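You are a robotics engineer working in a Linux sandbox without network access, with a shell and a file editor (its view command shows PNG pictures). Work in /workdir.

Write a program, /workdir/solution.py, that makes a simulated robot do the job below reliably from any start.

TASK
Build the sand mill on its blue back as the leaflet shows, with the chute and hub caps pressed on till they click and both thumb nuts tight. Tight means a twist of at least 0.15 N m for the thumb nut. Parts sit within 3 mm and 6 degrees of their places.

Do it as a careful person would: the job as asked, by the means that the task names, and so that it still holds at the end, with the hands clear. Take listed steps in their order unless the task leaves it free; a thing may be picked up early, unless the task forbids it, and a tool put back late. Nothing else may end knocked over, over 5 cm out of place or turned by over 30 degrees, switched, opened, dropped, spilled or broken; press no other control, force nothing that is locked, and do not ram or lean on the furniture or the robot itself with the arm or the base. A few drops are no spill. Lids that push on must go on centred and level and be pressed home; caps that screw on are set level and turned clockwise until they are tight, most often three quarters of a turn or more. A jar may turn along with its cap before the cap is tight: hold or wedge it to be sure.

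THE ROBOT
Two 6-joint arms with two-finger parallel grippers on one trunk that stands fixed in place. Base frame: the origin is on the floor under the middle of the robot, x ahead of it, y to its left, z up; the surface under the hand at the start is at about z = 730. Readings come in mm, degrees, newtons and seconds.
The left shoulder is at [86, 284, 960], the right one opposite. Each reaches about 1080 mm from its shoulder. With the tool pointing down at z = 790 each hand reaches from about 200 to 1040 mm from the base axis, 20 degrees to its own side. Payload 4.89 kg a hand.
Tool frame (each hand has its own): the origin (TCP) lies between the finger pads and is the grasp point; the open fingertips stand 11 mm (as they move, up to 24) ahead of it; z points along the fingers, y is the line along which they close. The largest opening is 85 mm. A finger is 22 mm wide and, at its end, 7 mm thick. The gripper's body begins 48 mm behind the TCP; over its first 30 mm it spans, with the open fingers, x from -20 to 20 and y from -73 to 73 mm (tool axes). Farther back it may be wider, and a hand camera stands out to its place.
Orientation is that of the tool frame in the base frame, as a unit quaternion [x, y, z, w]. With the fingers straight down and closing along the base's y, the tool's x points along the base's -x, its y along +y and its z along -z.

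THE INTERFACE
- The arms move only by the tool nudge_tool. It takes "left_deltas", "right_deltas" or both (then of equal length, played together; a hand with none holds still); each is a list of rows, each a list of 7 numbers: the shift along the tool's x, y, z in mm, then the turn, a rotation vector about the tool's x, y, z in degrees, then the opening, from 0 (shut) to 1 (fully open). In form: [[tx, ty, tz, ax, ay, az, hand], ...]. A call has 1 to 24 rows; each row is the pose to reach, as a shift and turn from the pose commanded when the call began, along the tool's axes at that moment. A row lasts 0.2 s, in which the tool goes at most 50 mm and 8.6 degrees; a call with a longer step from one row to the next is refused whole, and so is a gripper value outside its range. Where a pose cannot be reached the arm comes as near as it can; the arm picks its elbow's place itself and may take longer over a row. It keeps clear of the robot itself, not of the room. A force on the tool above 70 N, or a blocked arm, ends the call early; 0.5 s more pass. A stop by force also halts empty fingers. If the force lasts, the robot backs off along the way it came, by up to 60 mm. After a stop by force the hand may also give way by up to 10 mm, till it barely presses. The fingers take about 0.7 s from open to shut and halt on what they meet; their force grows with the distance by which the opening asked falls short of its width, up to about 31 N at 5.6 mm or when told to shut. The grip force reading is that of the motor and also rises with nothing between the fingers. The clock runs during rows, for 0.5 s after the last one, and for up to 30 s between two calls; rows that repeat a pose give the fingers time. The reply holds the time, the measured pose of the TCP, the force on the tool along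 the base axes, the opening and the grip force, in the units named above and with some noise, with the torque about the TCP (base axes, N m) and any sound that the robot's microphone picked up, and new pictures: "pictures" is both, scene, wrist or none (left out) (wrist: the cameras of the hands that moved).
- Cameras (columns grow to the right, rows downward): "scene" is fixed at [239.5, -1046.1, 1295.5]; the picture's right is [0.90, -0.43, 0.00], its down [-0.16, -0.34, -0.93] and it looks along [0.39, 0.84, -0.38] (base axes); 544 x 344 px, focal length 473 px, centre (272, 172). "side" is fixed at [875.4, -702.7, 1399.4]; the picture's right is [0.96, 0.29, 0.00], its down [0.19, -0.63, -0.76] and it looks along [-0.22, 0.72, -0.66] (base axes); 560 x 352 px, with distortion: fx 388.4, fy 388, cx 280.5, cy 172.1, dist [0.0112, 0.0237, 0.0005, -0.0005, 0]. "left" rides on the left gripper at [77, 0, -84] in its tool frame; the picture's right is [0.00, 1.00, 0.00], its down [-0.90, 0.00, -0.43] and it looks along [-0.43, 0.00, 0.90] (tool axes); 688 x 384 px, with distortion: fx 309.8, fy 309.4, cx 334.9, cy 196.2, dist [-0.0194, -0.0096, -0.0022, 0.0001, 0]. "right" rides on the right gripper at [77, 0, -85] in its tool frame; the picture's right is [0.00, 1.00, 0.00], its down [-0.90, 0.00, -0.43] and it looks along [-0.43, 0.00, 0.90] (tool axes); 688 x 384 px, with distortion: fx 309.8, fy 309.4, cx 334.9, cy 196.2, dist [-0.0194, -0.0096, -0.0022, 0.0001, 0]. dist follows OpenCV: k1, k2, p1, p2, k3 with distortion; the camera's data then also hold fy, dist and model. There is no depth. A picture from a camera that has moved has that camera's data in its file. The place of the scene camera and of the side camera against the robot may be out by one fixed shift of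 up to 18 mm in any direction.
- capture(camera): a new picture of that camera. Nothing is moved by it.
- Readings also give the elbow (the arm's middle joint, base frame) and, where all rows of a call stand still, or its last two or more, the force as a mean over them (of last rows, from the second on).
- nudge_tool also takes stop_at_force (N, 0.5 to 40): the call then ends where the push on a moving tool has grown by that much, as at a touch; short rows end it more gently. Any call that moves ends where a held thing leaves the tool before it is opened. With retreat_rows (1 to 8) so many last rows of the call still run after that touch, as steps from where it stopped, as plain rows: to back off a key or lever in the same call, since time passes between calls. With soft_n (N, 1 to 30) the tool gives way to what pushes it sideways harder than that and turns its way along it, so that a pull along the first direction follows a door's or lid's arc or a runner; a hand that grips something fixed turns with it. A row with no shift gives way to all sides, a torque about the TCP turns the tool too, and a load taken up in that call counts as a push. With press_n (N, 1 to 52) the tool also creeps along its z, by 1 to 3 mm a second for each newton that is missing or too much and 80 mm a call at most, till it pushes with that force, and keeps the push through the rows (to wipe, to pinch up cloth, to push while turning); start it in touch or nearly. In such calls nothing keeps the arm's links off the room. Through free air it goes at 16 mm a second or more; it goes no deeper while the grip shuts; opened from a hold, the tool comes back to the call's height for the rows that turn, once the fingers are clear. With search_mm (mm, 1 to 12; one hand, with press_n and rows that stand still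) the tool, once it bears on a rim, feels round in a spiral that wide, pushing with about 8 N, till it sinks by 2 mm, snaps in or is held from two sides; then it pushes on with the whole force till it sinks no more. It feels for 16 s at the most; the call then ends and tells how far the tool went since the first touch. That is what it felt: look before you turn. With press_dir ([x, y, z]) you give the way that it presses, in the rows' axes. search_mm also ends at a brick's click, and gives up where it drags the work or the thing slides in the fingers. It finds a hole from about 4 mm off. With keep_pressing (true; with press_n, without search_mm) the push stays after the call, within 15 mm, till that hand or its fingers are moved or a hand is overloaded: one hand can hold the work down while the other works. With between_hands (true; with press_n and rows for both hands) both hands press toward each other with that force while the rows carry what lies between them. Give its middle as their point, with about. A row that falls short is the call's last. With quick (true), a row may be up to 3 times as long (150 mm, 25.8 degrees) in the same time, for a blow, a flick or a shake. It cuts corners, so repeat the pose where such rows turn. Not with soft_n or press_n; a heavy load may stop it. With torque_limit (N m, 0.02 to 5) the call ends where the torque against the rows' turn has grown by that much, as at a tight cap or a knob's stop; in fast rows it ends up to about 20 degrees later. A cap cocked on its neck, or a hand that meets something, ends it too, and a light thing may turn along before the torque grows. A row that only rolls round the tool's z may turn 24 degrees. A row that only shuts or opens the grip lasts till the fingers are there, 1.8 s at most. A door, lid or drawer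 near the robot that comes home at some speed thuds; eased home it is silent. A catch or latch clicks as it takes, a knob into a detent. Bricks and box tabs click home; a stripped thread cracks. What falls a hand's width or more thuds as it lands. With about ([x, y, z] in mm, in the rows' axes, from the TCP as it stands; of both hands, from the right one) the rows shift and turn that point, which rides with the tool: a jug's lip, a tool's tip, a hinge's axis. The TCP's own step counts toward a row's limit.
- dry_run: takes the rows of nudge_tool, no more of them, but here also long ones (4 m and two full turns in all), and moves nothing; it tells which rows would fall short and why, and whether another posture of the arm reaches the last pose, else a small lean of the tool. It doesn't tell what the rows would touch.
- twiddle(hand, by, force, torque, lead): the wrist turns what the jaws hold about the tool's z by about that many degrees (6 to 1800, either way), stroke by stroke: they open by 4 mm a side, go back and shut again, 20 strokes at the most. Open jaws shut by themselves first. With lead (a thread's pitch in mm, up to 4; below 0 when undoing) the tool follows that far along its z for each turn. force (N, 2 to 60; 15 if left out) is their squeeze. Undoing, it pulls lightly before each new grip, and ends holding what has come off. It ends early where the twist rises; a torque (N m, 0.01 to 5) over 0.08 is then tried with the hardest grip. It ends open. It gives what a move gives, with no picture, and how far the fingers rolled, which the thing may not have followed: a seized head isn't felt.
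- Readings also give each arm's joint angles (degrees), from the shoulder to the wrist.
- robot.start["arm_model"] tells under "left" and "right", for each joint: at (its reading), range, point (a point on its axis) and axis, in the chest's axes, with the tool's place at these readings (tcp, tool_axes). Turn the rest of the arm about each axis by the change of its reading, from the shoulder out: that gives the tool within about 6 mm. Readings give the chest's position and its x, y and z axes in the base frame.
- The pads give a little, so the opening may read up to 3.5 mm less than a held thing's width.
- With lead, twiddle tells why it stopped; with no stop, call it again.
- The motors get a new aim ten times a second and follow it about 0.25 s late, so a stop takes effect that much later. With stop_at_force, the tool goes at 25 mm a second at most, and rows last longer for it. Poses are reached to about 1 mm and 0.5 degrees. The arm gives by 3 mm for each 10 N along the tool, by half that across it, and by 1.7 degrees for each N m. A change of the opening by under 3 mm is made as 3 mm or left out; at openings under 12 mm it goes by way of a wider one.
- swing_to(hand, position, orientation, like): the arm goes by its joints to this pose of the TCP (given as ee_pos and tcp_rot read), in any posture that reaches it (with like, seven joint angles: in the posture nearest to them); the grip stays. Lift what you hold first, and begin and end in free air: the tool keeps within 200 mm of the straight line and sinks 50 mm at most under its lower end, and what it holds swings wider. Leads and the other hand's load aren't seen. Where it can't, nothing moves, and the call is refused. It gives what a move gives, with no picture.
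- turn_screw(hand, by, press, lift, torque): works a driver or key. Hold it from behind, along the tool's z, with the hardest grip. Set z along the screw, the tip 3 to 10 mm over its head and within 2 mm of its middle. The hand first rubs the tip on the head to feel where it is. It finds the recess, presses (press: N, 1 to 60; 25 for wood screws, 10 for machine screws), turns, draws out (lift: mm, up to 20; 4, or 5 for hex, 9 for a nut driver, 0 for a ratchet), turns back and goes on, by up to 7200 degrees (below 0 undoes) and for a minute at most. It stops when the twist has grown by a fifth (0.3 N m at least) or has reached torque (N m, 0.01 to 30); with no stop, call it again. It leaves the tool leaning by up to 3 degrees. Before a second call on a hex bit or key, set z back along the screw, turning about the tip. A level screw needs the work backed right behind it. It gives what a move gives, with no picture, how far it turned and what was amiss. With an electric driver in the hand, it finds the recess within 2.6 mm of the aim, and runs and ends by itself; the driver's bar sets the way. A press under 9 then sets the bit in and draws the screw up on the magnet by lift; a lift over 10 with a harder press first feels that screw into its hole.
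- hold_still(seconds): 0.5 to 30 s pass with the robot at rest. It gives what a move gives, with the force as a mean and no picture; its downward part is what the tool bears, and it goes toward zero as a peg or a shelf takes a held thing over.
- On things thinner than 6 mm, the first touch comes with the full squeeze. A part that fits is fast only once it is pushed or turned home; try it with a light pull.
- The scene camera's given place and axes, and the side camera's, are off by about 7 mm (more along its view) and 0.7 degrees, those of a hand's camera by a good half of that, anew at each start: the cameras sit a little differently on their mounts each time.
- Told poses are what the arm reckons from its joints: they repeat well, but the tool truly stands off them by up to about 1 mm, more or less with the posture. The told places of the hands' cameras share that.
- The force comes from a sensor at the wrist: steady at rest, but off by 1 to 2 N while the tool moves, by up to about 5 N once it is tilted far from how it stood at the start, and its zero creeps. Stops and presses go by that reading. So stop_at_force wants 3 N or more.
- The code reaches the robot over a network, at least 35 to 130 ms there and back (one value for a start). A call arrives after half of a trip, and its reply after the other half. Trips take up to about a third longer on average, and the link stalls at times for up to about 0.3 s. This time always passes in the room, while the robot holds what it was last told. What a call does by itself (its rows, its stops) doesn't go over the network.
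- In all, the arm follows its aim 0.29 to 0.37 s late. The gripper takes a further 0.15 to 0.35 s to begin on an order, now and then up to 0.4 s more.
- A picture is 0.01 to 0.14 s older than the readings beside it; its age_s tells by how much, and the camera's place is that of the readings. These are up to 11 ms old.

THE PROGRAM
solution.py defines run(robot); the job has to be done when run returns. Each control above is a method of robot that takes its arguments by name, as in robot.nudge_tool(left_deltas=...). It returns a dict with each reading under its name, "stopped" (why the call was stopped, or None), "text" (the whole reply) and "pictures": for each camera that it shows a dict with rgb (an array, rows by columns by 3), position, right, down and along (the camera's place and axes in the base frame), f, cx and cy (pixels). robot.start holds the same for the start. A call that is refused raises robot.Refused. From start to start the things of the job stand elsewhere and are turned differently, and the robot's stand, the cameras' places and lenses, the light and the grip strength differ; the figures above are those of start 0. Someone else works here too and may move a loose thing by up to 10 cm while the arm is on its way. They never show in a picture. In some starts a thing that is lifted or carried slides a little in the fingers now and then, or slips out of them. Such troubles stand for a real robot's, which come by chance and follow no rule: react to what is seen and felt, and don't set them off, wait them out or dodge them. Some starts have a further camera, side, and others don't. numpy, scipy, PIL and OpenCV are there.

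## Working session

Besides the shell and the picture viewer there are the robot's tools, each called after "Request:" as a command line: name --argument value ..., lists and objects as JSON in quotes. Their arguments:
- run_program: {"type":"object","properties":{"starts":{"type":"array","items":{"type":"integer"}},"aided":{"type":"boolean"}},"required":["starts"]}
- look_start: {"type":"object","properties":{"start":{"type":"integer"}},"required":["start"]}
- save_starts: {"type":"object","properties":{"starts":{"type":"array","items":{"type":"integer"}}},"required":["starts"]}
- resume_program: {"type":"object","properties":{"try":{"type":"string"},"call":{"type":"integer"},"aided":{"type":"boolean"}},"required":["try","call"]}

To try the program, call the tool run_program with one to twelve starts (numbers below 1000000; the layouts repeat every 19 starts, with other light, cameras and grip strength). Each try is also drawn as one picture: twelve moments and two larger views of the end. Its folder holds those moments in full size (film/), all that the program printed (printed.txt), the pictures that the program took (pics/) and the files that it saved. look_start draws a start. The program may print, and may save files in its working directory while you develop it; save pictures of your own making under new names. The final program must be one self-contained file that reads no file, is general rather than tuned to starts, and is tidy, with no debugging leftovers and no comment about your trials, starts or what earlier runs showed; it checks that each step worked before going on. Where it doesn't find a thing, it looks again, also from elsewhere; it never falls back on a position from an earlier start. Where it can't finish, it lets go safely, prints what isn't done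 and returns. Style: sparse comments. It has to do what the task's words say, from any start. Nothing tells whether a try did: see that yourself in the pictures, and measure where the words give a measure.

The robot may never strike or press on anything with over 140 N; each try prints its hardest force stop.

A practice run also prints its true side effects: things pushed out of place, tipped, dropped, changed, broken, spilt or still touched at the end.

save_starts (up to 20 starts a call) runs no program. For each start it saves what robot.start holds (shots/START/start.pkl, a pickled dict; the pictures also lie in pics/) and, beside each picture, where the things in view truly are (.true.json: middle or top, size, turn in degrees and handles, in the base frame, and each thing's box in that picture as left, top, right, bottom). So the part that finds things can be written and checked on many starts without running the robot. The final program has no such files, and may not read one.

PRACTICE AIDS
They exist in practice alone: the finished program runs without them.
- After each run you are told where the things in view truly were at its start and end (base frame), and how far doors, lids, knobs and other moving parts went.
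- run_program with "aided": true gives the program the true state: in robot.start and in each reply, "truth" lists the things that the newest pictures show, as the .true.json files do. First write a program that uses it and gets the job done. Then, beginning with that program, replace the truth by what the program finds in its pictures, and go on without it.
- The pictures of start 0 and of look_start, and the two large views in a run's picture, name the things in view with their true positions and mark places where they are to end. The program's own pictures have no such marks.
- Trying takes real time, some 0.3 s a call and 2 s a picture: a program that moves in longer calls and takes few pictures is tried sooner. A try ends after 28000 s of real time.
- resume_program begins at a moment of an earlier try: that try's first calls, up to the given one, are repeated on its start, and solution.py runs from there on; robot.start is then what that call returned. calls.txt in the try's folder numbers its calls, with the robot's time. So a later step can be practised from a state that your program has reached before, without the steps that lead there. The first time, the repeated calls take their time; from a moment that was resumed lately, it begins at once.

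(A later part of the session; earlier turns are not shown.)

```bash
cd /workdir; grep -n "STEP\|PRINT" runs/025_start205/dev.txt | cut -c1-150; awk '/STEP 7/,/STEP 8/' runs/025_start205/dev.txt | cut -c1-200 | head -120
```

```text
24:[47 t90 r132] STEP 0 axle None
48:[69 t123 r170] STEP 1 axle None
72:[91 t158 r220] STEP 2 axle None
96:[113 t192 r263] STEP 3 chute pink
126:[141 t237 r320] STEP 4 wheel red
150:[164 t276 r367] STEP 5 wheel yellow
174:[186 t311 r409] STEP 6 wheel green
198:[208 t344 r451] STEP 7 hopper orange
209:[218 t363 r470] PRINT Trying again: the hopper slipped out of the hand.
211:[221 t367 r474] STEP 7 hopper orange
270:[261 t434 r562] STEP 8 foot teal
294:[283 t470 r611] STEP 9 bar white
318:[306 t504 r655] STEP 10 nut yellow
327:[312 t515 r666] PRINT Trying again: the right arm was stopped: stopped in row 7 (right hand): the force on the tool changed by as much as was aske
329:[315 t519 r671] STEP 10 nut yellow
338:[322 t529 r682] PRINT Trying again: the right arm was stopped: stopped in row 7 (right hand): the force on the tool changed by as much as was aske
340:[325 t533 r687] STEP 10 nut yellow
349:[332 t544 r700] PRINT Trying again: the right arm was stopped: stopped in row 7 (right hand): the force on the tool changed by as much as was aske
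351:[335 t547 r704] STEP 10 nut yellow
360:[342 t558 r716] PRINT Trying again: the right arm was stopped: stopped in row 7 (right hand): the force on the tool changed by as much as was aske
362:[345 t561 r721] STEP 10 nut yellow
371:[352 t572 r732] PRINT Trying again: the right arm was stopped: stopped in row 7 (right hand): the force on the tool changed by as much as was aske
373:[355 t576 r736] STEP 10 nut yellow
382:[362 t585 r747] PRINT Trying again: the right arm was stopped: stopped in row 7 (right hand): the force on the tool changed by as much as was aske
384:[365 t589 r753] STEP 10 nut yellow
430:[442 t742 r1130] STEP 11 nut yellow
507:[567 t981 r1775] STEP 12 cap purple
542:[598 t1027 r1861] STEP 13 cap purple
575:[622 t1062 r1915] STEP 14 cap purple
603:[650 t1107 r1976] PRINT END 0 left; t 1107 real 1976
[208 t344 r451] STEP 7 hopper orange
[208 t344 r451]  plan r hopper 1.1 lean 0 head -13/-66 goal lean 0 w76 0.1s
[208 t344 r451] inspect r hopper[ 834.1 -392.3  734.  -101.2] [ 834.1 -392.3  768.6 -166. ]
[211 t352 r457]   fit shows p65 hopper [ 0.3 -1.1  0.   0.   0.  -0.1] s0.92 l0.80 
[211 t352 r457]  = True
[211 t352 r457]  plan r hopper 1.1 lean 0 head -13/-66 goal lean 0 w76 0.0s
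[211 t352 r457] reach_for r hopper[ 833.  -392.4  734.  -101.3] [ 833.  -392.4  768.6 -135. ] 85
[214 t356 r461]   fit shows p66 hopper [ 0.2  0.2  0.   0.   0.  -0.1] s0.90 l0.81 
[215 t359 r464]  = True
[218 t363 r470] ! stopped in row 4 (right hand): the held thing left the tool; the commanded pose is now the measured one
[218 t363 r470] lose hopper[ 833.  -393.   815.4 -101.1]
[218 t363 r470] PRINT Trying again: the hopper slipped out of the hand.
[218 t363 r470] recover False
[221 t367 r474] STEP 7 hopper orange
[221 t367 r474] look_for hopper orange [ 841.7 -394.8  835.7]
[224 t370 r477]    ~true p67 sand hopper [815.0, -386.0, 754.0] yaw -102.0 tilt 0 [734.0, 775.0]
[226 t374 r482]   fit check p68 nut [ 0.  -0.   0.   0.   0.  19.3] s0.84 l0.41 
[226 t374 r482]   missing [('hopper', 'orange')]
[233 t389 r500]   fit locate p71 hopper [ 0.4  0.2  0.5 -0.1 -0.   0.7] s0.88/1306
[233 t389 r500]   fit locate p71 hopper [-0. -0.  0. -0.  0. -0.] s0.88/1306
[233 t389 r500]   fit locate p71 hopper [-0.4  0.3 -0.5  0.1 -0.  -0.7] s0.88/1306
[233 t389 r500]   fit locate p71 hopper [-0.  0. -0.  0.  0.  0.] s0.88/1306
[233 t389 r500]   fit locate p71 hopper [ 0.4  1.1  0.1  2.4 -0.   0.7] s0.88/1306
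[233 t389 r500]   fit locate p71 hopper [-0. -0.  0. -0.  0. -0.] s0.88/1306
[233 t389 r500]   fit locate p71 hopper [-0.4 -0.6 -0.1 -2.4 -0.  -0.7] s0.88/1306
[233 t389 r500]   fit locate p71 hopper [-0.  0. -0.  0.  0.  0.] s0.88/1306
[233 t389 r500]   fit locate p71 hopper [ 0.7  1.2 -1.1  1.  -0.4 -0.2] s0.19/1237
[233 t389 r500]   fit locate p71 hopper [-0.6  1.1 -0.4  0.7  0.7 -0. ] s0.26/1234
[233 t389 r500]   fit locate p71 hopper [ 0.3  0.5  1.3 -0.4 -2.3 -0.4] s0.22/1242
[233 t389 r500]   fit locate p71 hopper [ 0.1 -0.   0.5  0.1 -0.3 -0.5] s0.22/1235
[233 t389 r500]   fit locate p71 hopper [-1.1 -0.   0.8  0.3  1.2  0.4] s0.15/1192
[233 t389 r500]   fit locate p71 hopper [-0.8 -0.1  0.   0.3  0.4  0.2] s0.19/1193
[233 t389 r500]   fit locate p71 hopper [ 0.5 -0.9 -0.   0.3 -1.4 -0. ] s0.19/1266
[233 t389 r501]   fit locate p71 hopper [ 0.1  0.1  0.1 -0.1 -0.5 -0.1] s0.20/1272
[233 t389 r501]   fit locate p71 hopper [ 1.5  0.1  0.4 -1.7 -1.5  2.2] s0.17/1018
[233 t389 r501]   fit locate p71 hopper [ 1.  -0.7  0.6 -1.2 -0.6  0.9] s0.18/1017
[233 t389 r501]   fit locate p71 hopper [-0.2  0.4  0.3 -0.5 -0.5 -1.6] s0.14/1016
[233 t389 r501]   fit locate p71 hopper [ 0.2 -0.2  0.4 -0.4 -0.3  0. ] s0.16/1019
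[233 t389 r501]   fit locate p71 hopper [-0.2 -0.5 -0.4 -2.4  1.5 -0.1] s0.22/1225
[233 t389 r501]   fit locate p71 hopper [ 0.  -0.5 -0.1 -0.6  0.3 -0.1] s0.23/1224
[233 t389 r501]   fit locate p71 hopper [-0.   0.6 -0.9  2.8  1.9 -1.9] s0.32/1156
[233 t389 r501]   fit locate p71 hopper [-0.2 -0.1 -0.   0.1 -0.  -0.5] s0.31/1139
[233 t389 r501]   locate 1.29 hopper [ 814.9 -386.6  755.1] tilt 0
[233 t389 r501]  plan r hopper 1.2 lean 0 head -15/-66 goal lean 0 w76 0.0s
[233 t389 r501] inspect r hopper[ 806.2 -384.7  734.  -101.9] [ 806.2 -384.7  768.6    0. ]
[235 t396 r508]   fit shows p72 hopper [-0.2  0.2  0.   0.   0.   0.1] s0.93 l0.76 
[235 t396 r508]  = True
[235 t396 r508]  plan r hopper 1.2 lean 0 head -14/-66 goal lean 0 w76 0.0s
[235 t396 r508] reach_for r hopper[ 806.4 -384.6  734.  -101.8] [ 806.4 -384.6  768.6   90. ] 85
[238 t400 r513]   fit shows p73 hopper [ 0.1  0.2  0.   0.   0.  -0. ] s0.92 l0.78 
[239 t403 r515]  = True
[244 t410 r527]   ~inhand p74 sand hopper [-8.3 -0.  14.6] tilt 0 believed [-8.9  0.  14.3] 0
[244 t410 r527]  held p74 [ 0.4 -0.  -0.4  0.1 -0.1 -0. ] s0.82/432 l0.80 w76.0
[244 t410 r527]  fit fit_back p74 back [-0.2  0.4  0.   0.   0.   0.3] s0.89/304 chute s0.78/201 axle s0.69/36 axle s0.00/0 axle s0.00/0
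[247 t414 r532]   ~inhand p75 sand hopper [-8.2 -0.1 15.2] tilt 0 believed [-8.5 -0.  14. ] 0
[247 t414 r532]  held p75 [ 0.  -0.  -0.  -0.1  0.2 -0.2] s0.82/432 l0.80 w76.0
[247 t414 r532]  fit line_up p75 back [0.  0.1 0.  0.  0.  0.1] s0.88/280 chute s0.78/223 axle s0.69/36 axle s0.00/0 axle s0.00/0
[250 t418 r539]   ~inhand p76 sand hopper [-8.2 -0.1 14.8] tilt 0 believed [-8.5 -0.1 13.9] 0
[250 t418 r539]  held p76 [ 0.  -0.  -0.  -0.1 -0.  -0.1] s0.83/432 l0.79 w76.0
[250 t418 r539]  fit line_up p76 back [-0.3  0.1  0.   0.   0.   0. ] s0.92/233 chute s0.76/242 axle s0.81/36 axle s0.00/0 axle s0.00/0
[253 t421 r544]   ~inhand p77 sand hopper [-8.2 -0.2 15.1] tilt 0 believed [-8.5 -0.1 13.9] 0
[253 t421 r545]  held p77 [-0.   0.  -0.   0.   0.1  0.1] s0.81/432 l0.79 w76.0
[253 t421 r545]  fit line_up p77 back [-0.4 -0.2  0.   0.   0.  -0. ] s0.86/283 chute s0.84/216 axle s0.92/36 axle s0.00/0 axle s0.00/0
[256 t428 r554]   ~inhand p78 sand hopper [-8.6 -0.8 15. ] tilt 0 believed [-8.5 -0.1 13.9] 0
[256 t428 r554]  held p78 [ 0.1  0.  -0.1 -0.   0.   0.1] s0.85/432 l0.72 w76.0
[256 t428 r554]  fit line_up p78 back [ 0.  -0.3  0.   0.   0.  -0. ] s0.98/118 chute s0.86/240 axle s0.69/36 axle s0.00/0 axle s0.00/0
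[256 t428 r554]  let_go at [-0.6 88.   5.9 -0.   0.1  0.2]
[258 t431 r559] confirm hopper[ 838.7  -87.2  735.9 -132.4]
[261 t434 r562]    ~true p79 sand hopper [845.0, -94.0, 755.0] yaw -132.0 tilt 0 [735.0, 776.0]
[261 t434 r562]   fit fit_back p79 back [0.2 0.4 0.  0.  0.  0.1] s0.97/177 chute s0.79/212 axle s0.94/36 axle s0.00/0 axle s0.00/0 hopper s0.93/460
[261 t434 r562]   fit confirm p79 hopper [-0.1 -0.3  0.6  0.1  0.2  0.1] s0.95 l0.73 seat error [-0.5 -0.1  1.1  0.3  0.3  0.2]
[261 t434 r562]  = True
[261 t434 r562] STEP 8 foot teal
```

```bash
cd /workdir && grep -n -B22 -A25 "PRINT Trying" runs/025_start89/dev.txt | cut -c1-200
```

```text
469-[528 t934 r1697]  fit line_up p122 back [-0.1  0.   0.   0.   0.   0.1] s1.00/201 chute s0.80/210 hopper s0.85/55 foot s0.96/68 bar s0.88/473 nut s0.93/72 cap s0.92/100 nut s0.83/29 axle s0.00/0 a
470-[531 t938 r1710]   ~inhand p123 hub cap [ 0.3  0.8 24. ] tilt 2 believed [ 0.3  0.  24.5] 1
471-[531 t938 r1710]  held p123 [-0.  -0.1  0.1  0.  -0.3  0. ] s0.84/70 l0.87 w21.6
472-[531 t938 r1710]  fit line_up p123 back [-0.  0.  0.  0.  0.  0.] s1.00/192 chute s0.78/170 hopper s0.93/57 foot s0.96/70 bar s0.89/434 nut s0.89/37 cap s0.95/99 nut s0.71/14 axle s0.00/0 axle s0.
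473-[532 t940 r1722] ! heard: snap
474-[532 t940 r1722]  press 14 0 -> z811.7 j6 -43.7 F[-1.9  1.  11.6] Tz 0.0 w21.6 
475-[532 t940 r1722]  let_go at [ -14.   -13.7   51.8    0.8   -0.7 -149.9]
476-[535 t945 r1736] confirm cap[ 766.6  -14.5  781.9 -125.9]
477-[538 t948 r1742]    ~true p124 hub cap [767.0, -15.0, 788.0] yaw 15.0 tilt 0 [782.0, 794.0]
478-[538 t948 r1742]   fit fit_back p124 back [ 0.2  0.1  0.   0.   0.  -0. ] s1.00/279 chute s0.79/190 hopper s0.88/86 foot s0.94/328 bar s0.83/779 nut s0.90/128 cap s0.76/102 cap s0.88/99 nut s0.77/
479-[538 t948 r1742]   fit confirm p124 cap [-0.1 -0.1  0.3  0.1 -0.1  0. ] s0.79 l0.81 seat error [-0.2  0.1  0.7  0.1 -0.1  0. ]
480-[538 t948 r1742]  = True
481-[538 t948 r1742] STEP 14 cap purple
482-[538 t948 r1743]  plan l cap 12.0 lean 0 head 17/-4 goal lean 0 w21.6 0.7s
483-[538 t948 r1743] inspect l cap[894.1 144.7 734.   28.5] [894.1 144.7 763.3 -30.7]
484-[540 t952 r1749]   fit shows p125 cap [-0.5  0.4  0.   0.   0.  -0.1] s0.86 l0.83 
485-[540 t952 r1749]  = True
486-[540 t952 r1750]  plan l cap 12.3 lean 0 head 17/-4 goal lean 0 w21.6 0.7s
487-[540 t952 r1750] reach_for l cap[893.5 144.8 734.   28.4] [893.5 144.8 763.3 -19. ] 31
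488-[543 t958 r1758]   fit shows p126 cap [0.2 0.1 0.  0.  0.  0. ] s0.98 l0.85 
489-[544 t960 r1760]  = True
490-[546 t968 r1773] lose cap[893.6 145.  734.   28.5]
491:[546 t968 r1773] PRINT Trying again: the cap was not gripped.
492-[546 t968 r1773] recover False
493-[550 t973 r1779] STEP 14 cap purple
494-[550 t973 r1779] look_for cap purple [893.6 145.  739.2]
495-[553 t976 r1783]    ~true p127 hub cap [894.0, 148.0, 740.0] yaw 76.0 tilt 0 [734.0, 746.0]
496-[555 t980 r1788]   missing [('cap', 'purple')]
497-[562 t995 r1808]   fit locate p131 cap [ 0.5  0.7 -1.3  8.3 -5.5  2.2] s0.76/308
498-[562 t995 r1808]   fit locate p131 cap [ 0.1  0.  -0.1  0.5 -1.1 -1.7] s0.75/309
499-[562 t995 r1808]   fit locate p131 cap [ 0.5 -0.8  1.5 -8.3 -5.8 -2.5] s0.66/355
500-[562 t995 r1809]   fit locate p131 cap [ 0.1 -0.1  0.1 -0.6 -1.   1.8] s0.66/355
501-[562 t995 r1809]   fit locate p131 cap [  2.   -0.3  -1.6  -0.4 -14.9   1.3] s0.75/307
502-[562 t995 r1809]   fit locate p131 cap [ 0.3  0.  -0.1  0.6 -1.9  0.6] s0.76/307
503-[562 t995 r1809]   fit locate p131 cap [-0.5  0.4  2.   4.  14.  -0.3] s0.65/355
504-[562 t995 r1809]   fit locate p131 cap [-0.   0.1  0.   1.   1.5 -0.8] s0.65/356
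505-[562 t995 r1809]   fit locate p131 cap [ 0.6 -0.5  0.1 -0.8  4.5  0. ] s0.53/298
506-[562 t995 r1809]   fit locate p131 cap [-0.   0.1  0.  -0.6  1.5  0. ] s0.55/308
507-[562 t995 r1809]   fit locate p131 cap [ 0.3  0.4  0.3 -3.4  1.6  0. ] s0.45/336
508-[562 t995 r1809]   fit locate p131 cap [-0.2 -0.2  0.1 -0.9  1.2  0. ] s0.45/335
509-[562 t995 r1809]   fit locate p131 cap [-0.5  0.   0.9  1.4 12.5 -1.8] s0.70/355
510-[562 t995 r1809]   fit locate p131 cap [-0.   0.  -0.1  0.1  0.7  1.3] s0.70/357
511-[562 t995 r1809]   fit locate p131 cap [  2.6  -0.9  -1.   -7.2 -19.    1.3] s0.82/308
512-[562 t995 r1809]   fit locate p131 cap [ 0.1 -0.1  0.1 -0.4 -0.8 -1. ] s0.82/309
513-[562 t995 r1809]   fit locate p131 cap [-0.3  0.1  2.  -4.  14.   0.4] s0.58/355
514-[562 t995 r1809]   fit locate p131 cap [-0.9 -0.4 -0.  -3.7  8.4  1. ] s0.70/357
515-[562 t995 r1809]   fit locate p131 cap [-0.4 -0.6  0.2  2.5  0.7 -0. ] s0.51/289
516-[562 t995 r1809]   fit locate p131 cap [ 0.5 -0.1 -0.1  2.2  2.6  0. ] s0.52/307
```

```bash
cd /workdir && sed -n 318,345p runs/025_start205/dev.txt | cut -c1-200; sed -n 373,400p runs/025_start205/dev.txt | cut -c1-200;  awk '$1>=306 && $1<=322' runs/025_start205/calls_dev.txt | cut -c1-250; awk '$1>=355 && $1<=374' runs/025_start205/calls_dev.txt | cut -c1-250
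```

```text
[306 t504 r655] STEP 10 nut yellow
[306 t504 r656]  plan r nut 0.3 lean 0 head 6/-6 goal lean 0 w25.5 0.3s
[306 t504 r656]  plan r nut 0.3 lean 0 head 6/-6 goal lean 0 w25.5 0.0s
[306 t504 r656] inspect r nut[ 719.3 -311.1  734.    -0. ] [ 719.3 -311.1  761.4  -26.6]
[308 t508 r659]   fit shows p92 nut [-0.5 -0.1  0.   0.   0.   0. ] s0.86 l0.85 
[308 t508 r659]  = True
[308 t508 r659]  plan r nut 0.3 lean 0 head 6/-6 goal lean 0 w25.5 0.0s
[308 t508 r659] reach_for r nut[ 718.8 -311.2  734.    -0. ] [ 718.8 -311.2  761.4   -9.5] 38
[311 t513 r664]   fit shows p93 nut [ 0.3 -0.1  0.   0.   0.   0. ] s0.74 l0.86 
[312 t515 r666] PRINT Trying again: the right arm was stopped: stopped in row 7 (right hand): the force on the tool changed by as much as was asked; the commanded pose now lies on the row's line, as f
[312 t515 r666] recover False
[315 t519 r671] STEP 10 nut yellow
[315 t519 r671]  plan r nut 0.3 lean 0 head 6/-6 goal lean 0 w25.5 0.1s
[315 t519 r671]  plan r nut 0.3 lean 0 head 6/-6 goal lean 0 w25.5 0.0s
[315 t519 r671] inspect r nut[ 719.1 -311.3  734.    -0. ] [ 719.1 -311.3  761.4  -14. ]
[318 t522 r675]   fit shows p94 nut [0.1 0.2 0.  0.  0.  0. ] s0.86 l0.85 
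[318 t522 r675]  = True
[318 t522 r675]  plan r nut 0.3 lean 0 head 6/-6 goal lean 0 w25.5 0.0s
[318 t522 r675] reach_for r nut[ 719.1 -311.1  734.    -0. ] [ 719.1 -311.1  761.4  -11.3] 38
[321 t527 r680]   fit shows p95 nut [-0.1 -0.1  0.   0.   0.  -0.2] s0.79 l0.86 
[322 t529 r682] PRINT Trying again: the right arm was stopped: stopped in row 7 (right hand): the force on the tool changed by as much as was asked; the commanded pose now lies on the row's line, as f
[322 t529 r682] recover True
[325 t533 r687] STEP 10 nut yellow
[325 t533 r687]  plan r nut 0.3 lean 0 head 6/-6 goal lean 0 w25.5 0.0s
[325 t533 r687]  plan r nut 0.3 lean 0 head 5/-6 goal lean 0 w25.5 0.1s
[325 t533 r687] inspect r nut[ 719.  -311.2  734.    -0.2] [ 719.  -311.2  761.4  -15.9]
[328 t536 r691]   fit shows p96 nut [ 0. -0.  0.  0.  0.  0.] s0.86 l0.85 
[328 t536 r691]  = True
[355 t576 r736] STEP 10 nut yellow
[355 t576 r736]  plan r nut 0.3 lean 0 head 6/-6 goal lean 0 w25.5 0.0s
[355 t576 r736]  plan r nut 0.3 lean 0 head 5/-6 goal lean 0 w25.5 0.0s
[355 t576 r736] inspect r nut[ 719.4 -311.   734.    -1. ] [ 719.4 -311.   761.4  -14. ]
[358 t579 r739]   fit shows p102 nut [-0.2 -0.1  0.   0.   0.   0. ] s0.84 l0.85 
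[358 t579 r739]  = True
[358 t579 r739]  plan r nut 0.3 lean 0 head 5/-6 goal lean 0 w25.5 0.0s
[358 t579 r739] reach_for r nut[ 719.2 -311.2  734.    -1. ] [ 719.2 -311.2  761.4  -12.8] 38
[361 t583 r745]   fit shows p103 nut [-0.3 -0.   0.   0.   0.   0. ] s0.78 l0.86 
[362 t585 r747] PRINT Trying again: the right arm was stopped: stopped in row 7 (right hand): the force on the tool changed by as much as was asked; the commanded pose now lies on the row's line, as f
[362 t585 r747] recover True
[365 t589 r753] STEP 10 nut yellow
[365 t589 r753]  plan r nut 0.3 lean 0 head 6/-6 goal lean 0 w25.5 0.1s
[365 t589 r753]  plan r nut 0.3 lean 0 head 5/-6 goal lean 0 w25.5 0.1s
[365 t589 r753] inspect r nut[ 718.9 -311.2  734.    -1. ] [ 718.9 -311.2  761.4  -14. ]
[368 t592 r756]   fit shows p104 nut [0.5 0.2 0.  0.  0.  0. ] s0.85 l0.86 
[368 t592 r756]  = True
[368 t592 r756]  plan r nut 0.3 lean 0 head 5/-6 goal lean 0 w25.5 0.0s
[368 t592 r756] reach_for r nut[ 719.4 -311.   734.    -1. ] [ 719.4 -311.   761.4  -13. ] 38
[371 t597 r762]   fit shows p105 nut [-0.2 -0.1  0.   0.   0.  -0.2] s0.71 l0.86 
[372 t600 r764]  = True
[377 t607 r777]   ~inhand p106 thumb nut [ 0.9  0.1 19.5] tilt 0 believed [ 0.   0.  19.9] 0
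[377 t607 r778]  held p106 [ 0.2 -0.1 -0.1  0.   0.4 -0. ] s0.78/123 l0.83 w25.6
[377 t607 r778]  fit fit_back p106 back [ 0.4 -0.3  0.   0.   0.   0.1] s0.98/188 chute s0.94/226 foot s0.91/44 bar s0.88/666 axle s1.00/12 axle s0.00/0 axle s0.00/0 hopper s0.84/343
[380 t610 r784]   ~inhand p107 thumb nut [ 0.5  0.1 19.4] tilt 0 believed [ 0.2 -0.1 19.8] 0
[380 t610 r784]  held p107 [ 0.1  0.  -0.2  0.1  0.2 -0. ] s0.80/123 l0.82 w25.6
[380 t610 r784]  fit line_up p107 back [ 0.  0.  0.  0.  0. -0.] s0.99/167 chute s0.90/224 foot s0.73/15 bar s0.87/637 axle s0.83/10 axle s0.00/0 axle s0.00/0 hopper s0.83/333
[383 t616 r801]  press 3 0 -> z815.2 j6 -2.5 F[-1.  -0.1  2.8] Tz 0.02 w25.6 
307 t507.8 r 12r [ -63.  -305.4   17.6   -1.1    4.3  -31.2    1. ]  -> [718.5, -311.2, 838.6] F[0.0, 0.5, -0.3] T[-0.1, -0.02, 0.0] w84.8 j6 -17.1 
309 t509.7 r 2r [-0.1 -0.  -0.4 -0.1 -0.  -0.   0.4]  -> [719.3, -310.4, 839.7] F[0.2, 0.1, -0.3] T[-0.03, 0.02, 0.01] w37.6 j6 -17.0 
310 t513.0 r 13r [ 0.   0.  54.1  0.   0.  -0.   0.4] {'stop_at_force': 5} -> [719.3, -310.9, 785.2] F[-0.1, 0.4, 0.1] T[-0.08, -0.04, 0.02] w37.6 j6 -17.0 
312 t515.0 r 7r [ 0.  -0.2 23.7 -0.1 -0.  -0.   0.4] {'stop_at_force': 5} -> [719.2, -311.0, 763.4] F[0.0, -0.2, -0.3] T[-0.04, 0.0, 0.01] w37.6 j6 -17.1 stopped in row 7 (right hand): the force on the tool changed by as much as was asked; the comman
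313 t516.1 l 2r [ 0.  0.  0. -0. -0.  0.  1.]  -> [453.0, 345.9, 979.8] F[-0.4, 0.2, 0.5] T[-0.04, -0.05, 0.0] w84.8 j6 -19.7 
314 t517.8 r 5r [  0.1   0.  -75.7   0.    0.   -0.    0.4]  -> [719.0, -311.1, 839.4] F[-0.2, 0.2, -0.6] T[-0.05, -0.07, 0.0] w37.6 j6 -17.1 
315 t518.9 r 2r [-0.1  0.   0.2 -0.  -0.   0.   0.4]  -> [719.0, -311.1, 839.3] F[-0.1, 0.0, -0.4] T[-0.02, -0.06, 0.0] w37.6 j6 -17.1 
316 t520.1 l 2r [-0. -0. -0.  0. -0.  0.  1.]  -> [453.0, 345.9, 979.8] F[0.1, 0.3, 0.3] T[-0.04, 0.04, 0.01] w84.8 j6 -19.7 
317 t521.7 r 2r [ 0.2 -0.2  0.   0.  -0.1 -0.   1. ]  -> [719.0, -311.0, 839.3] F[0.0, 0.1, -0.3] T[-0.04, -0.04, -0.01] w85.2 j6 -17.1 
319 t523.6 r 2r [-0.1  0.2  0.   0.  -0.  -0.   0.4]  -> [719.0, -311.0, 839.3] F[-0.2, 0.5, -0.7] T[-0.1, -0.05, 0.0] w38.0 j6 -17.1 
320 t526.9 r 13r [-0.  -0.  54.1  0.   0.   0.   0.4] {'stop_at_force': 5} -> [718.9, -311.1, 785.2] F[0.0, -0.2, 0.1] T[0.0, -0.02, 0.01] w38.0 j6 -17.1 
322 t529.0 r 7r [ 0.1 -0.1 23.7 -0.  -0.  -0.   0.4] {'stop_at_force': 5} -> [719.0, -311.3, 762.9] F[-0.4, 0.3, 0.8] T[-0.05, -0.07, 0.02] w38.0 j6 -17.1 stopped in row 7 (right hand): the force on the tool changed by as much as was asked; the comma
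355 t575.9 r 2r [ 0.1  0.2  0.2  0.  -0.  -0.   0.4]  -> [719.2, -311.5, 839.2] F[-0.2, 0.4, -0.5] T[-0.08, -0.04, -0.01] w38.0 j6 -17.1 
356 t577.0 l 2r [0. 0. 0. 0. 0. 0. 1.]  -> [453.0, 345.9, 979.8] F[0.1, 0.7, 0.3] T[-0.1, 0.02, -0.01] w84.8 j6 -19.7 
357 t578.7 r 2r [-0.5  0.1  0.   0.  -0.1  1.   1. ]  -> [719.2, -311.5, 839.2] F[-0.2, 0.3, -0.5] T[-0.07, -0.04, 0.0] w85.2 j6 -16.1 
359 t580.0 r 2r [ 0.1  0.1  0.1  0.  -0.  -0.   0.4]  -> [719.1, -311.2, 838.4] F[-0.3, 0.1, -0.4] T[-0.04, -0.06, 0.0] w38.4 j6 -16.1 
360 t583.3 r 13r [ 0.  -0.  54.1  0.  -0.   0.   0.4] {'stop_at_force': 5} -> [719.3, -311.4, 784.7] F[-0.1, -0.2, 0.3] T[0.01, -0.03, 0.02] w38.4 j6 -16.1 
362 t585.4 r 7r [ 0.3  0.1 23.5  0.  -0.  -0.   0.4] {'stop_at_force': 5} -> [719.0, -311.4, 763.0] F[-0.2, -0.2, 0.7] T[0.0, -0.07, 0.01] w38.4 j6 -16.1 stopped in row 7 (right hand): the force on the tool changed by as much as was asked; the comman
363 t586.5 l 2r [ 0.  0.  0. -0. -0.  0.  1.]  -> [453.0, 345.9, 979.8] F[0.3, 0.4, 0.3] T[-0.07, 0.05, 0.0] w84.8 j6 -19.7 
364 t588.2 r 5r [  0.2   0.  -76.1   0.   -0.   -0.    0.4]  -> [718.9, -311.3, 839.0] F[-0.7, 0.5, -0.5] T[-0.09, -0.12, 0.0] w38.4 j6 -16.1 
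365 t589.3 r 2r [-0.  -0.1 -0.  -0.   0.   0.   0.4]  -> [718.9, -311.3, 838.9] F[-0.7, 0.4, -0.6] T[-0.07, -0.12, 0.0] w38.4 j6 -16.1 
366 t590.5 l 2r [0. 0. 0. 0. 0. 0. 1.]  -> [453.0, 345.9, 979.8] F[0.1, 0.5, 0.1] T[-0.06, 0.02, 0.0] w84.8 j6 -19.7 
367 t592.2 r 2r [ 0.   0.2  0.   0.  -0.1 -0.1  1. ]  -> [718.9, -311.2, 838.9] F[-0.5, 0.5, -0.6] T[-0.08, -0.08, 0.0] w85.2 j6 -16.1 
369 t594.1 r 2r [-0.5  0.1  0.   0.  -0.  -0.   0.4]  -> [719.6, -310.6, 838.7] F[-0.4, 0.3, -0.5] T[-0.05, -0.06, 0.0] w38.0 j6 -16.0 
370 t597.3 r 13r [ 0.1 -0.1 54.   0.  -0.  -0.   0.4] {'stop_at_force': 5} -> [719.5, -310.6, 785.3] F[0.1, 0.7, -0.1] T[-0.12, -0.01, 0.02] w38.0 j6 -16.0 
372 t599.6 r 7r [ 0.2 -0.2 23.7  0.  -0.  -0.   0.4] {'stop_at_force': 5} -> [718.9, -311.3, 761.5] F[-0.1, 0.2, -0.2] T[-0.06, -0.04, 0.01] w38.0 j6 -16.1 
373 t601.3 r 3r [0. 0. 0. 0. 0. 0. 0.]  -> [719.0, -311.3, 761.7] F[-0.2, 0.3, 0.0] T[-0.05, -0.06, 0.01] w25.6 j6 -16.1 
374 t602.8 r 4r [  0.   0. -20.   0.  -0.  -0.   0.]  -> [719.1, -311.7, 781.6] F[-0.2, 0.5, -0.6] T[-0.08, -0.05, -0.02] w25.6 j6 -16.1 
```

```bash
cd /workdir && awk '$1>=541 && $1<=551' runs/025_start89/calls_dev.txt | cut -c1-250; sed -n 516,570p runs/025_start89/dev.txt | grep -v "fit locate" | cut -c1-200; cat src/50_arm.py
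```

```text
541 t954.3 l 2r [ 0.3 -0.  -0.2 -0.1  0.   0.   0.4]  -> [893.6, 144.7, 838.8] F[0.3, -0.5, -0.8] T[0.09, 0.04, -0.04] w31.2 j6 7.9 
542 t957.8 l 14r [ 0.   0.  58.5 -0.  -0.  -0.   0.4] {'stop_at_force': 5} -> [893.4, 144.7, 779.8] F[0.7, -0.5, -0.6] T[0.08, 0.1, 0.0] w31.2 j6 7.9 
544 t959.8 l 6r [-0.1  0.3 16.9 -0.1  0.  -0.   0.4] {'stop_at_force': 5} -> [894.3, 145.2, 762.9] F[0.7, -0.6, -0.4] T[0.08, 0.1, -0.03] w31.2 j6 7.9 
545 t965.9 l 3r [0. 0. 0. 0. 0. 0. 0.]  -> [894.3, 145.5, 763.7] F[2.0, 0.0, -0.5] T[0.08, 0.12, -0.28] w24.4 j6 7.5 
546 t967.5 l 3r [0.  0.  0.  0.  0.  0.  0.4]  -> [894.0, 145.4, 763.4] F[0.6, -0.4, -0.9] T[0.07, 0.09, -0.03] w31.6 j6 8.0 
547 t969.2 l 5r [ -0.   -0.  -75.9   0.    0.   -0.    0.4]  -> [894.1, 145.5, 839.2] F[0.5, -0.7, -0.9] T[0.11, 0.09, -0.05] w31.6 j6 8.0 
548 t970.3 l 2r [ 0.1 -0.2  0.1  0.1 -0.1  0.   0.4]  -> [894.0, 145.4, 838.9] F[0.7, -0.5, -1.1] T[0.08, 0.12, -0.05] w31.6 j6 7.9 
549 t972.0 r 3r [0.  0.  0.  0.  0.  0.  0.1]  -> [457.6, -376.7, 978.5] F[0.5, 1.1, -0.7] T[-0.13, 0.07, 0.01] w12.0 j6 -19.4 
550 t973.0 r 2r [ 0.   0.   0.   0.  -0.   0.   0.1]  -> [457.6, -376.7, 978.5] F[0.5, 0.8, -0.6] T[-0.09, 0.08, 0.01] w12.0 j6 -19.4 
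551 t974.1 r 2r [-0.1 -0.2 -1.6  0.2  0.2 -0.3  0.1]  -> [457.7, -376.9, 979.7] F[0.1, 0.6, -0.5] T[-0.09, 0.01, 0.03] w12.0 j6 -19.6 
[562 t995 r1809]   locate 1.26 cap [893.8 147.9 739.6] tilt 1
[562 t995 r1810]  plan l cap 10.7 lean 0 head -75/-4 goal lean 0 w21.6 0.6s
[562 t995 r1810] inspect l cap[893.8 147.9 734.   -3.3] [894.  151.9 763.3   0. ]
[564 t999 r1814]   fit shows p132 cap [ 0.1 -0.3  0.   0.   0.  -1.1] s0.73 l0.81 
[564 t999 r1814]  = True
[564 t999 r1815]  plan l cap 10.7 lean 0 head -77/-4 goal lean 0 w21.6 0.6s
[564 t999 r1815] reach_for l cap[893.9 147.6 734.   -4.4] [894.2 151.5 763.3 -85.2] 31
[567 t1005 r1823]   fit shows p133 cap [ 0.3 -0.   0.   0.   0.   2. ] s0.92 l0.87 
[568 t1007 r1824]  = True
[573 t1015 r1836]   ~inhand p134 hub cap [-3.7  0.3 23. ] tilt 2 believed [-4.  0. 24.] 1
[573 t1015 r1836]  held p134 [ 0.1  0.   0.3 -0.1  0.6  0. ] s0.86/69 l0.85 w21.6
[573 t1015 r1837]  fit fit_back p134 back [ 0.  -0.4  0.   0.   0.  -0. ] s1.00/200 chute s0.88/26 hopper s0.00/0 foot s0.94/153 bar s0.82/572 nut s0.75/126 cap s0.88/86 cap s0.90/77 nut s0.00/0 axle 
[576 t1019 r1843]   ~inhand p135 hub cap [-4.2  0.5 23.8] tilt 2 believed [-3.9  0.  24.3] 0
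[576 t1019 r1843]  held p135 [-0.1 -0.1 -0.1  0.1 -0.4  0.1] s0.81/69 l0.86 w21.6
[576 t1019 r1843]  fit line_up p135 back [0.  0.1 0.  0.  0.  0.1] s0.99/193 chute s0.89/18 hopper s0.00/0 foot s0.97/224 bar s0.77/447 nut s0.66/80 cap s0.90/97 cap s0.91/67 nut s0.00/0 axle s0.00/0 
[579 t1022 r1853]   ~inhand p136 hub cap [-4.1  0.5 23.9] tilt 2 believed [-4.  -0.1 24.3] 0
[579 t1022 r1853]  held p136 [ 0.  -0.  -0.   0.  -0.   0.1] s0.84/69 l0.85 w21.6
[579 t1022 r1853]  fit line_up p136 back [ 0.1 -0.   0.   0.   0.  -0. ] s1.00/184 chute s0.94/17 hopper s0.00/0 foot s0.93/241 bar s0.78/411 nut s0.65/52 cap s0.92/96 cap s0.91/64 nut s0.00/0 axle s0
[580 t1024 r1863] ! heard: snap
[580 t1024 r1863]  press 14 0 -> z811.6 j6 -12.6 F[-2.   0.9 11.6] Tz -0.02 w21.6 
[580 t1024 r1863]  let_go at [ 11.7 -65.9  52.2  -0.6   0.1  30. ]
[583 t1029 r1873] confirm cap[811.6 -51.9 782.2  54. ]
[586 t1032 r1876]    ~true p137 hub cap [812.0, -52.0, 788.0] yaw 134.0 tilt 0 [782.0, 794.0]
[586 t1032 r1876]   fit fit_back p137 back [-0.1 -0.1  0.   0.   0.  -0. ] s1.00/228 chute s0.76/29 hopper s0.00/0 foot s0.89/329 bar s0.76/529 nut s0.74/118 cap s0.89/81 cap s0.90/87 nut s0.00/0 axle
[586 t1032 r1876]   fit confirm p137 cap [ 0.   0.1  0.2 -0.1 -0.  -0. ] s0.85 l0.84 seat error [ 0.3 -0.   0.7 -0.1 -0.  -0. ]
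[586 t1032 r1876]  = True
[586 t1032 r1876] recover True
[590 t1041 r1881] PRINT END 0 left; t 1041 real 1881

# Moving.

OVERHEAD = TABLE + 85
LINK = 60  # the radius of the arm's links
GIVE = .52  # mm that the arm yields for each newton


class Chain:
    """An arm's kinematics, from the model that the robot gives."""

    def __init__(self, model, chest):
        self.real = [i for i, axis in enumerate(model['axis']) if any(axis)]
        self.zero = np.array(model['at'])[self.real]
        self.range = np.array(model['range'])[self.real]
        self.points = carry(chest, np.array(model['point'])[self.real])
        self.axes = unit(np.array(model['axis'])[self.real] @ chest[:3, :3].T)
        self.tool = chest @ frame(model['tcp'], Rotation.from_matrix(np.array(model['tool_axes']).T).as_matrix())
        self.base = self.points[0]

    def forward(self, q):
        """The tool's pose, and each joint's place and axis."""
        turns = Rotation.from_rotvec(self.axes * (q - self.zero)[:, None], degrees=True).as_matrix()
        T, points, axes = np.eye(4), [], []
        for R, point, axis in zip(turns, self.points, self.axes):
            points.append(T[:3, :3] @ point + T[:3, 3])
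            axes.append(T[:3, :3] @ axis)
            T = T @ frame(point - R @ point, R)
        return T @ self.tool, np.array(points), np.array(axes)

    def solve(self, goal, seed=None):
        """Joint angles for a pose in the arm's usual posture, or None."""
        q = (self.zero if seed is None else seed).copy()
        for _ in range(40):
            T, points, axes = self.forward(q)
            sense = np.sign(axes[-1] @ T[:3, 2])
            E = T[:3, :3].T @ goal[:3, :3]
            roll = np.degrees(np.arctan2(E[1, 0] - E[0, 1], E[0, 0] + E[1, 1]))
            if abs(roll) > 20:
                q[-1] += sense * roll
                continue
            error = np.r_[goal[:3, 3] - T[:3, 3], 300 * T[:3, :3] @ Rotation.from_matrix(E).as_rotvec()]
            if norm(error) < .5:
                q[-1] = wrap(q[-1])
                return q if ((q > self.range[:, 0] + 3) & (q < self.range[:, 1] - 3)).all() else None
            J = np.r_[np.cross(axes, T[:3, 3] - points).T, 300 * axes.T]
            step = np.degrees(np.linalg.solve(J.T @ J + 30 * np.eye(len(q)), J.T @ error))
            if abs(step).max() < .02:
                break
            q += step / max(1, abs(step).max() / 25)
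            q[2] = max(q[2], 3)
        return None


class Arm:
    def __init__(self, link, hand):
        self.link, self.hand = link, hand
        start = link.reply
        chest = frame(start['chest position'], np.array(start['chest axes']).T)
        self.chain = Chain(start['arm_model'][hand], chest)
        self.order = 1.
        self.mount = inv(self.pose) @ Picture(start['pictures'][hand]).told
        self.sense = np.sign(self.chain.axes[-1] @ self.chain.tool[:3, 2])
        self.aim, self.evidence, self.sunk = self.pose, 1, 0.
        self.held, self.calibrated, self.station = None, False, self.pose

    def reading(self, name):
        return self.link.reply[f'{self.hand}_{name}']

    @property
    def pose(self):
        return frame(self.reading('ee_pos'), Rotation.from_quat(self.reading('tcp_rot')).as_matrix())

    @property
    def opening(self):
        return self.reading('gripper_width')

    @property
    def joints(self):
        return np.array(self.reading('joint angles'))[self.chain.real]

    @property
    def wrist(self):
        """The last joint's angle, counted round the tool's z."""
        return self.sense * self.joints[-1]

    @property
    def force(self):
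        return np.array(self.link.reply.get(f'{self.hand}_mean force', self.reading('contact_force')))

    @property
    def twist(self):
        return self.reading('torque')[2]

    @property
    def load(self):
        """Corners of the hand and of what it holds, in the tool frame."""
        held = [carry(self.held.pose, self.held.shape.corners)] if self.held else []
        return np.vstack([HAND, *held])

    def holds(self, hold):
        return hold.least < self.opening < hold.width + 2

    def play(self, poses, **options):
        steps = [inv(self.aim) @ pose for pose in poses]
        rows = [[*map(float, untwist(step)), float(self.order)] for step in steps]
        reply = self.link.call('nudge_tool', **{f'{self.hand}_deltas': rows}, **options)
        self.track(poses[-1], reply['stopped'])
        return reply['stopped']

    def track(self, goal, lost):
        """Keeps an estimate of the commanded pose, round which the measured one scatters."""
        way, error = norm(untwist(inv(self.aim) @ goal)), untwist(inv(goal) @ self.pose)
        if lost or norm(error[:3]) > 1.6 or norm(error[3:]) > .9:
            self.aim, self.evidence = self.pose, 1
        elif way > .5:
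            self.evidence = 1 + 1 / (1 / self.evidence + (way / 150) ** 2)
            self.aim = goal @ twist(error / self.evidence)
        else:
            self.aim = goal

    def line(self, start, goal, stride=35.):
        """Poses along a straight way, with the wrist rolling in the sense that its joint allows."""
        q = self.chain.solve(goal, self.joints)
        roll = 0. if q is None else self.sense * (q[-1] - self.joints[-1])
        rest = untwist(inv(start) @ goal @ turn(z=-roll))
        n = int(max(norm(rest[:3]) / stride, (norm(rest[3:]) + abs(roll)) / 8)) + 1
        return [start @ twist(rest * i / n) @ turn(z=roll * i / n) for i in range(1, n + 1)]

    def follow(self, poses, rest=1, **options):
        """Goes through the poses; returns why it was stopped, or None."""
        while len(poses) + rest > 24:
            batch, poses = poses[:18], poses[18:]
            stopped = self.play(batch, **options)
            if stopped:
                return stopped
        return self.play(poses + poses[-1:] * rest, **options)

    def move(self, goal, stride=35., **options):
        return self.follow(self.line(self.aim, goal, stride), **options)

    def rise(self, height, stride=10.):
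        return self.move(shift(z=height) @ self.aim, stride)

    def roll(self, angle, step=23.5, **options):
        n = int(abs(angle) / step) + 1
        return self.follow([self.aim @ turn(z=angle * i / n) for i in range(1, n + 1)], **options)

    def press(self, force, angle=0., step=23.5, rest=4, **options):
        """Pushes straight down; the commanded pose then lies deeper than the tool, by the arm's give."""
        before, wrist = self.aim, self.wrist
        stopped = self.roll(angle, step, rest=rest, press_n=force, press_dir=list(-before[2, :3]), **options)
        self.sunk = GIVE * max(self.force[2], 0)
        rolled = self.wrist - wrist if stopped else angle
        self.aim = shift(z=self.pose[2, 3] - self.sunk - before[2, 3]) @ before @ turn(z=rolled)
        return stopped

    def ease(self):
        if self.sunk:
            self.rise(self.sunk, 4)
        self.sunk = 0.

    def touch_down(self):
        self.press(3)
        self.ease()

    def preset(self, opening):
        """Sets the opening that the fingers take on during the next move."""
        self.order = float(np.clip(opening / 85, 0, 1))

    def grip(self, opening):
        self.preset(opening)
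        self.play([self.aim] * 3)

    def look(self):
        picture = Picture(self.link.capture(self.hand), self.hand, self.pose, self.opening)
        picture.mount = self.mount
        picture.own = [Body(fingers(self.opening), np.eye(4), self.hand)]
        return picture

    def distance(self, point):
        return norm(point[..., :2] - self.chain.base[:2])

    def facing(self, point):
        return bearing(point[:2] - self.chain.base[:2])

    def reaches(self, pose, bend=16):
        """Whether the arm gets there with its elbow still bent that far."""
        q = self.chain.solve(pose) if self.distance(pose[:3, 3]) < 1100 else None
        return q is not None and q[2] > bend

    def bulk(self, tool):
        """Balls (x, y, z, radius) that fill the arm and its hand at that pose."""
        _, joints, _ = self.chain.forward(self.chain.solve(tool))
        line = np.vstack([joints[2:5], carry(tool, [(0, 0, -242), (0, 0, -140)])])
        links = np.vstack([np.linspace(a, b, int(norm(b - a) / 30) + 2) for a, b in zip(line, line[1:])])
        hand = carry(tool, whole_hand(30).skin[::2])
        return np.r_[np.c_[links, np.full(len(links), LINK)], np.c_[hand, np.zeros(len(hand))]]

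    def is_free(self, poses):
        """Whether the robot would go through the poses without falling short."""
        rows = [[*map(float, untwist(inv(self.aim) @ pose)), self.order] for pose in poses]
        return 'fall short' not in self.link.robot.dry_run(**{f'{self.hand}_deltas': rows})['text']

    def viewpoint(self, target, distance, heading=0, lean=0):
        """A pose with the target on the camera's axis; the hand leans out as far as it has to."""
        for more in range(0, 41, 8):
            T = turn(z=self.facing(target)) @ turn(y=-lean - more) @ turn(z=heading) @ DOWN
            camera = T @ self.mount
            far = max(distance, (OVERHEAD + 30 - target[2] + camera[2, 3]) / -camera[2, 2])
            T[:3, 3] = target - carry(camera, [0, 0, far])
            if self.reaches(T, 25):
                return T
        return None


class Link:
    """The robot, its newest readings and the sounds that it has heard."""

    def __init__(self, robot):
        self.robot, self.reply, self.heard = robot, robot.start, ''

    def call(self, name, **arguments):
        self.reply = getattr(self.robot, name)(**arguments)
        self.heard += str(self.reply.get('heard') or '')
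        return self.reply

    def capture(self, camera):
        self.reply = {**self.reply, **self.robot.capture(camera=camera)}
        return self.reply['pictures'][camera]
```

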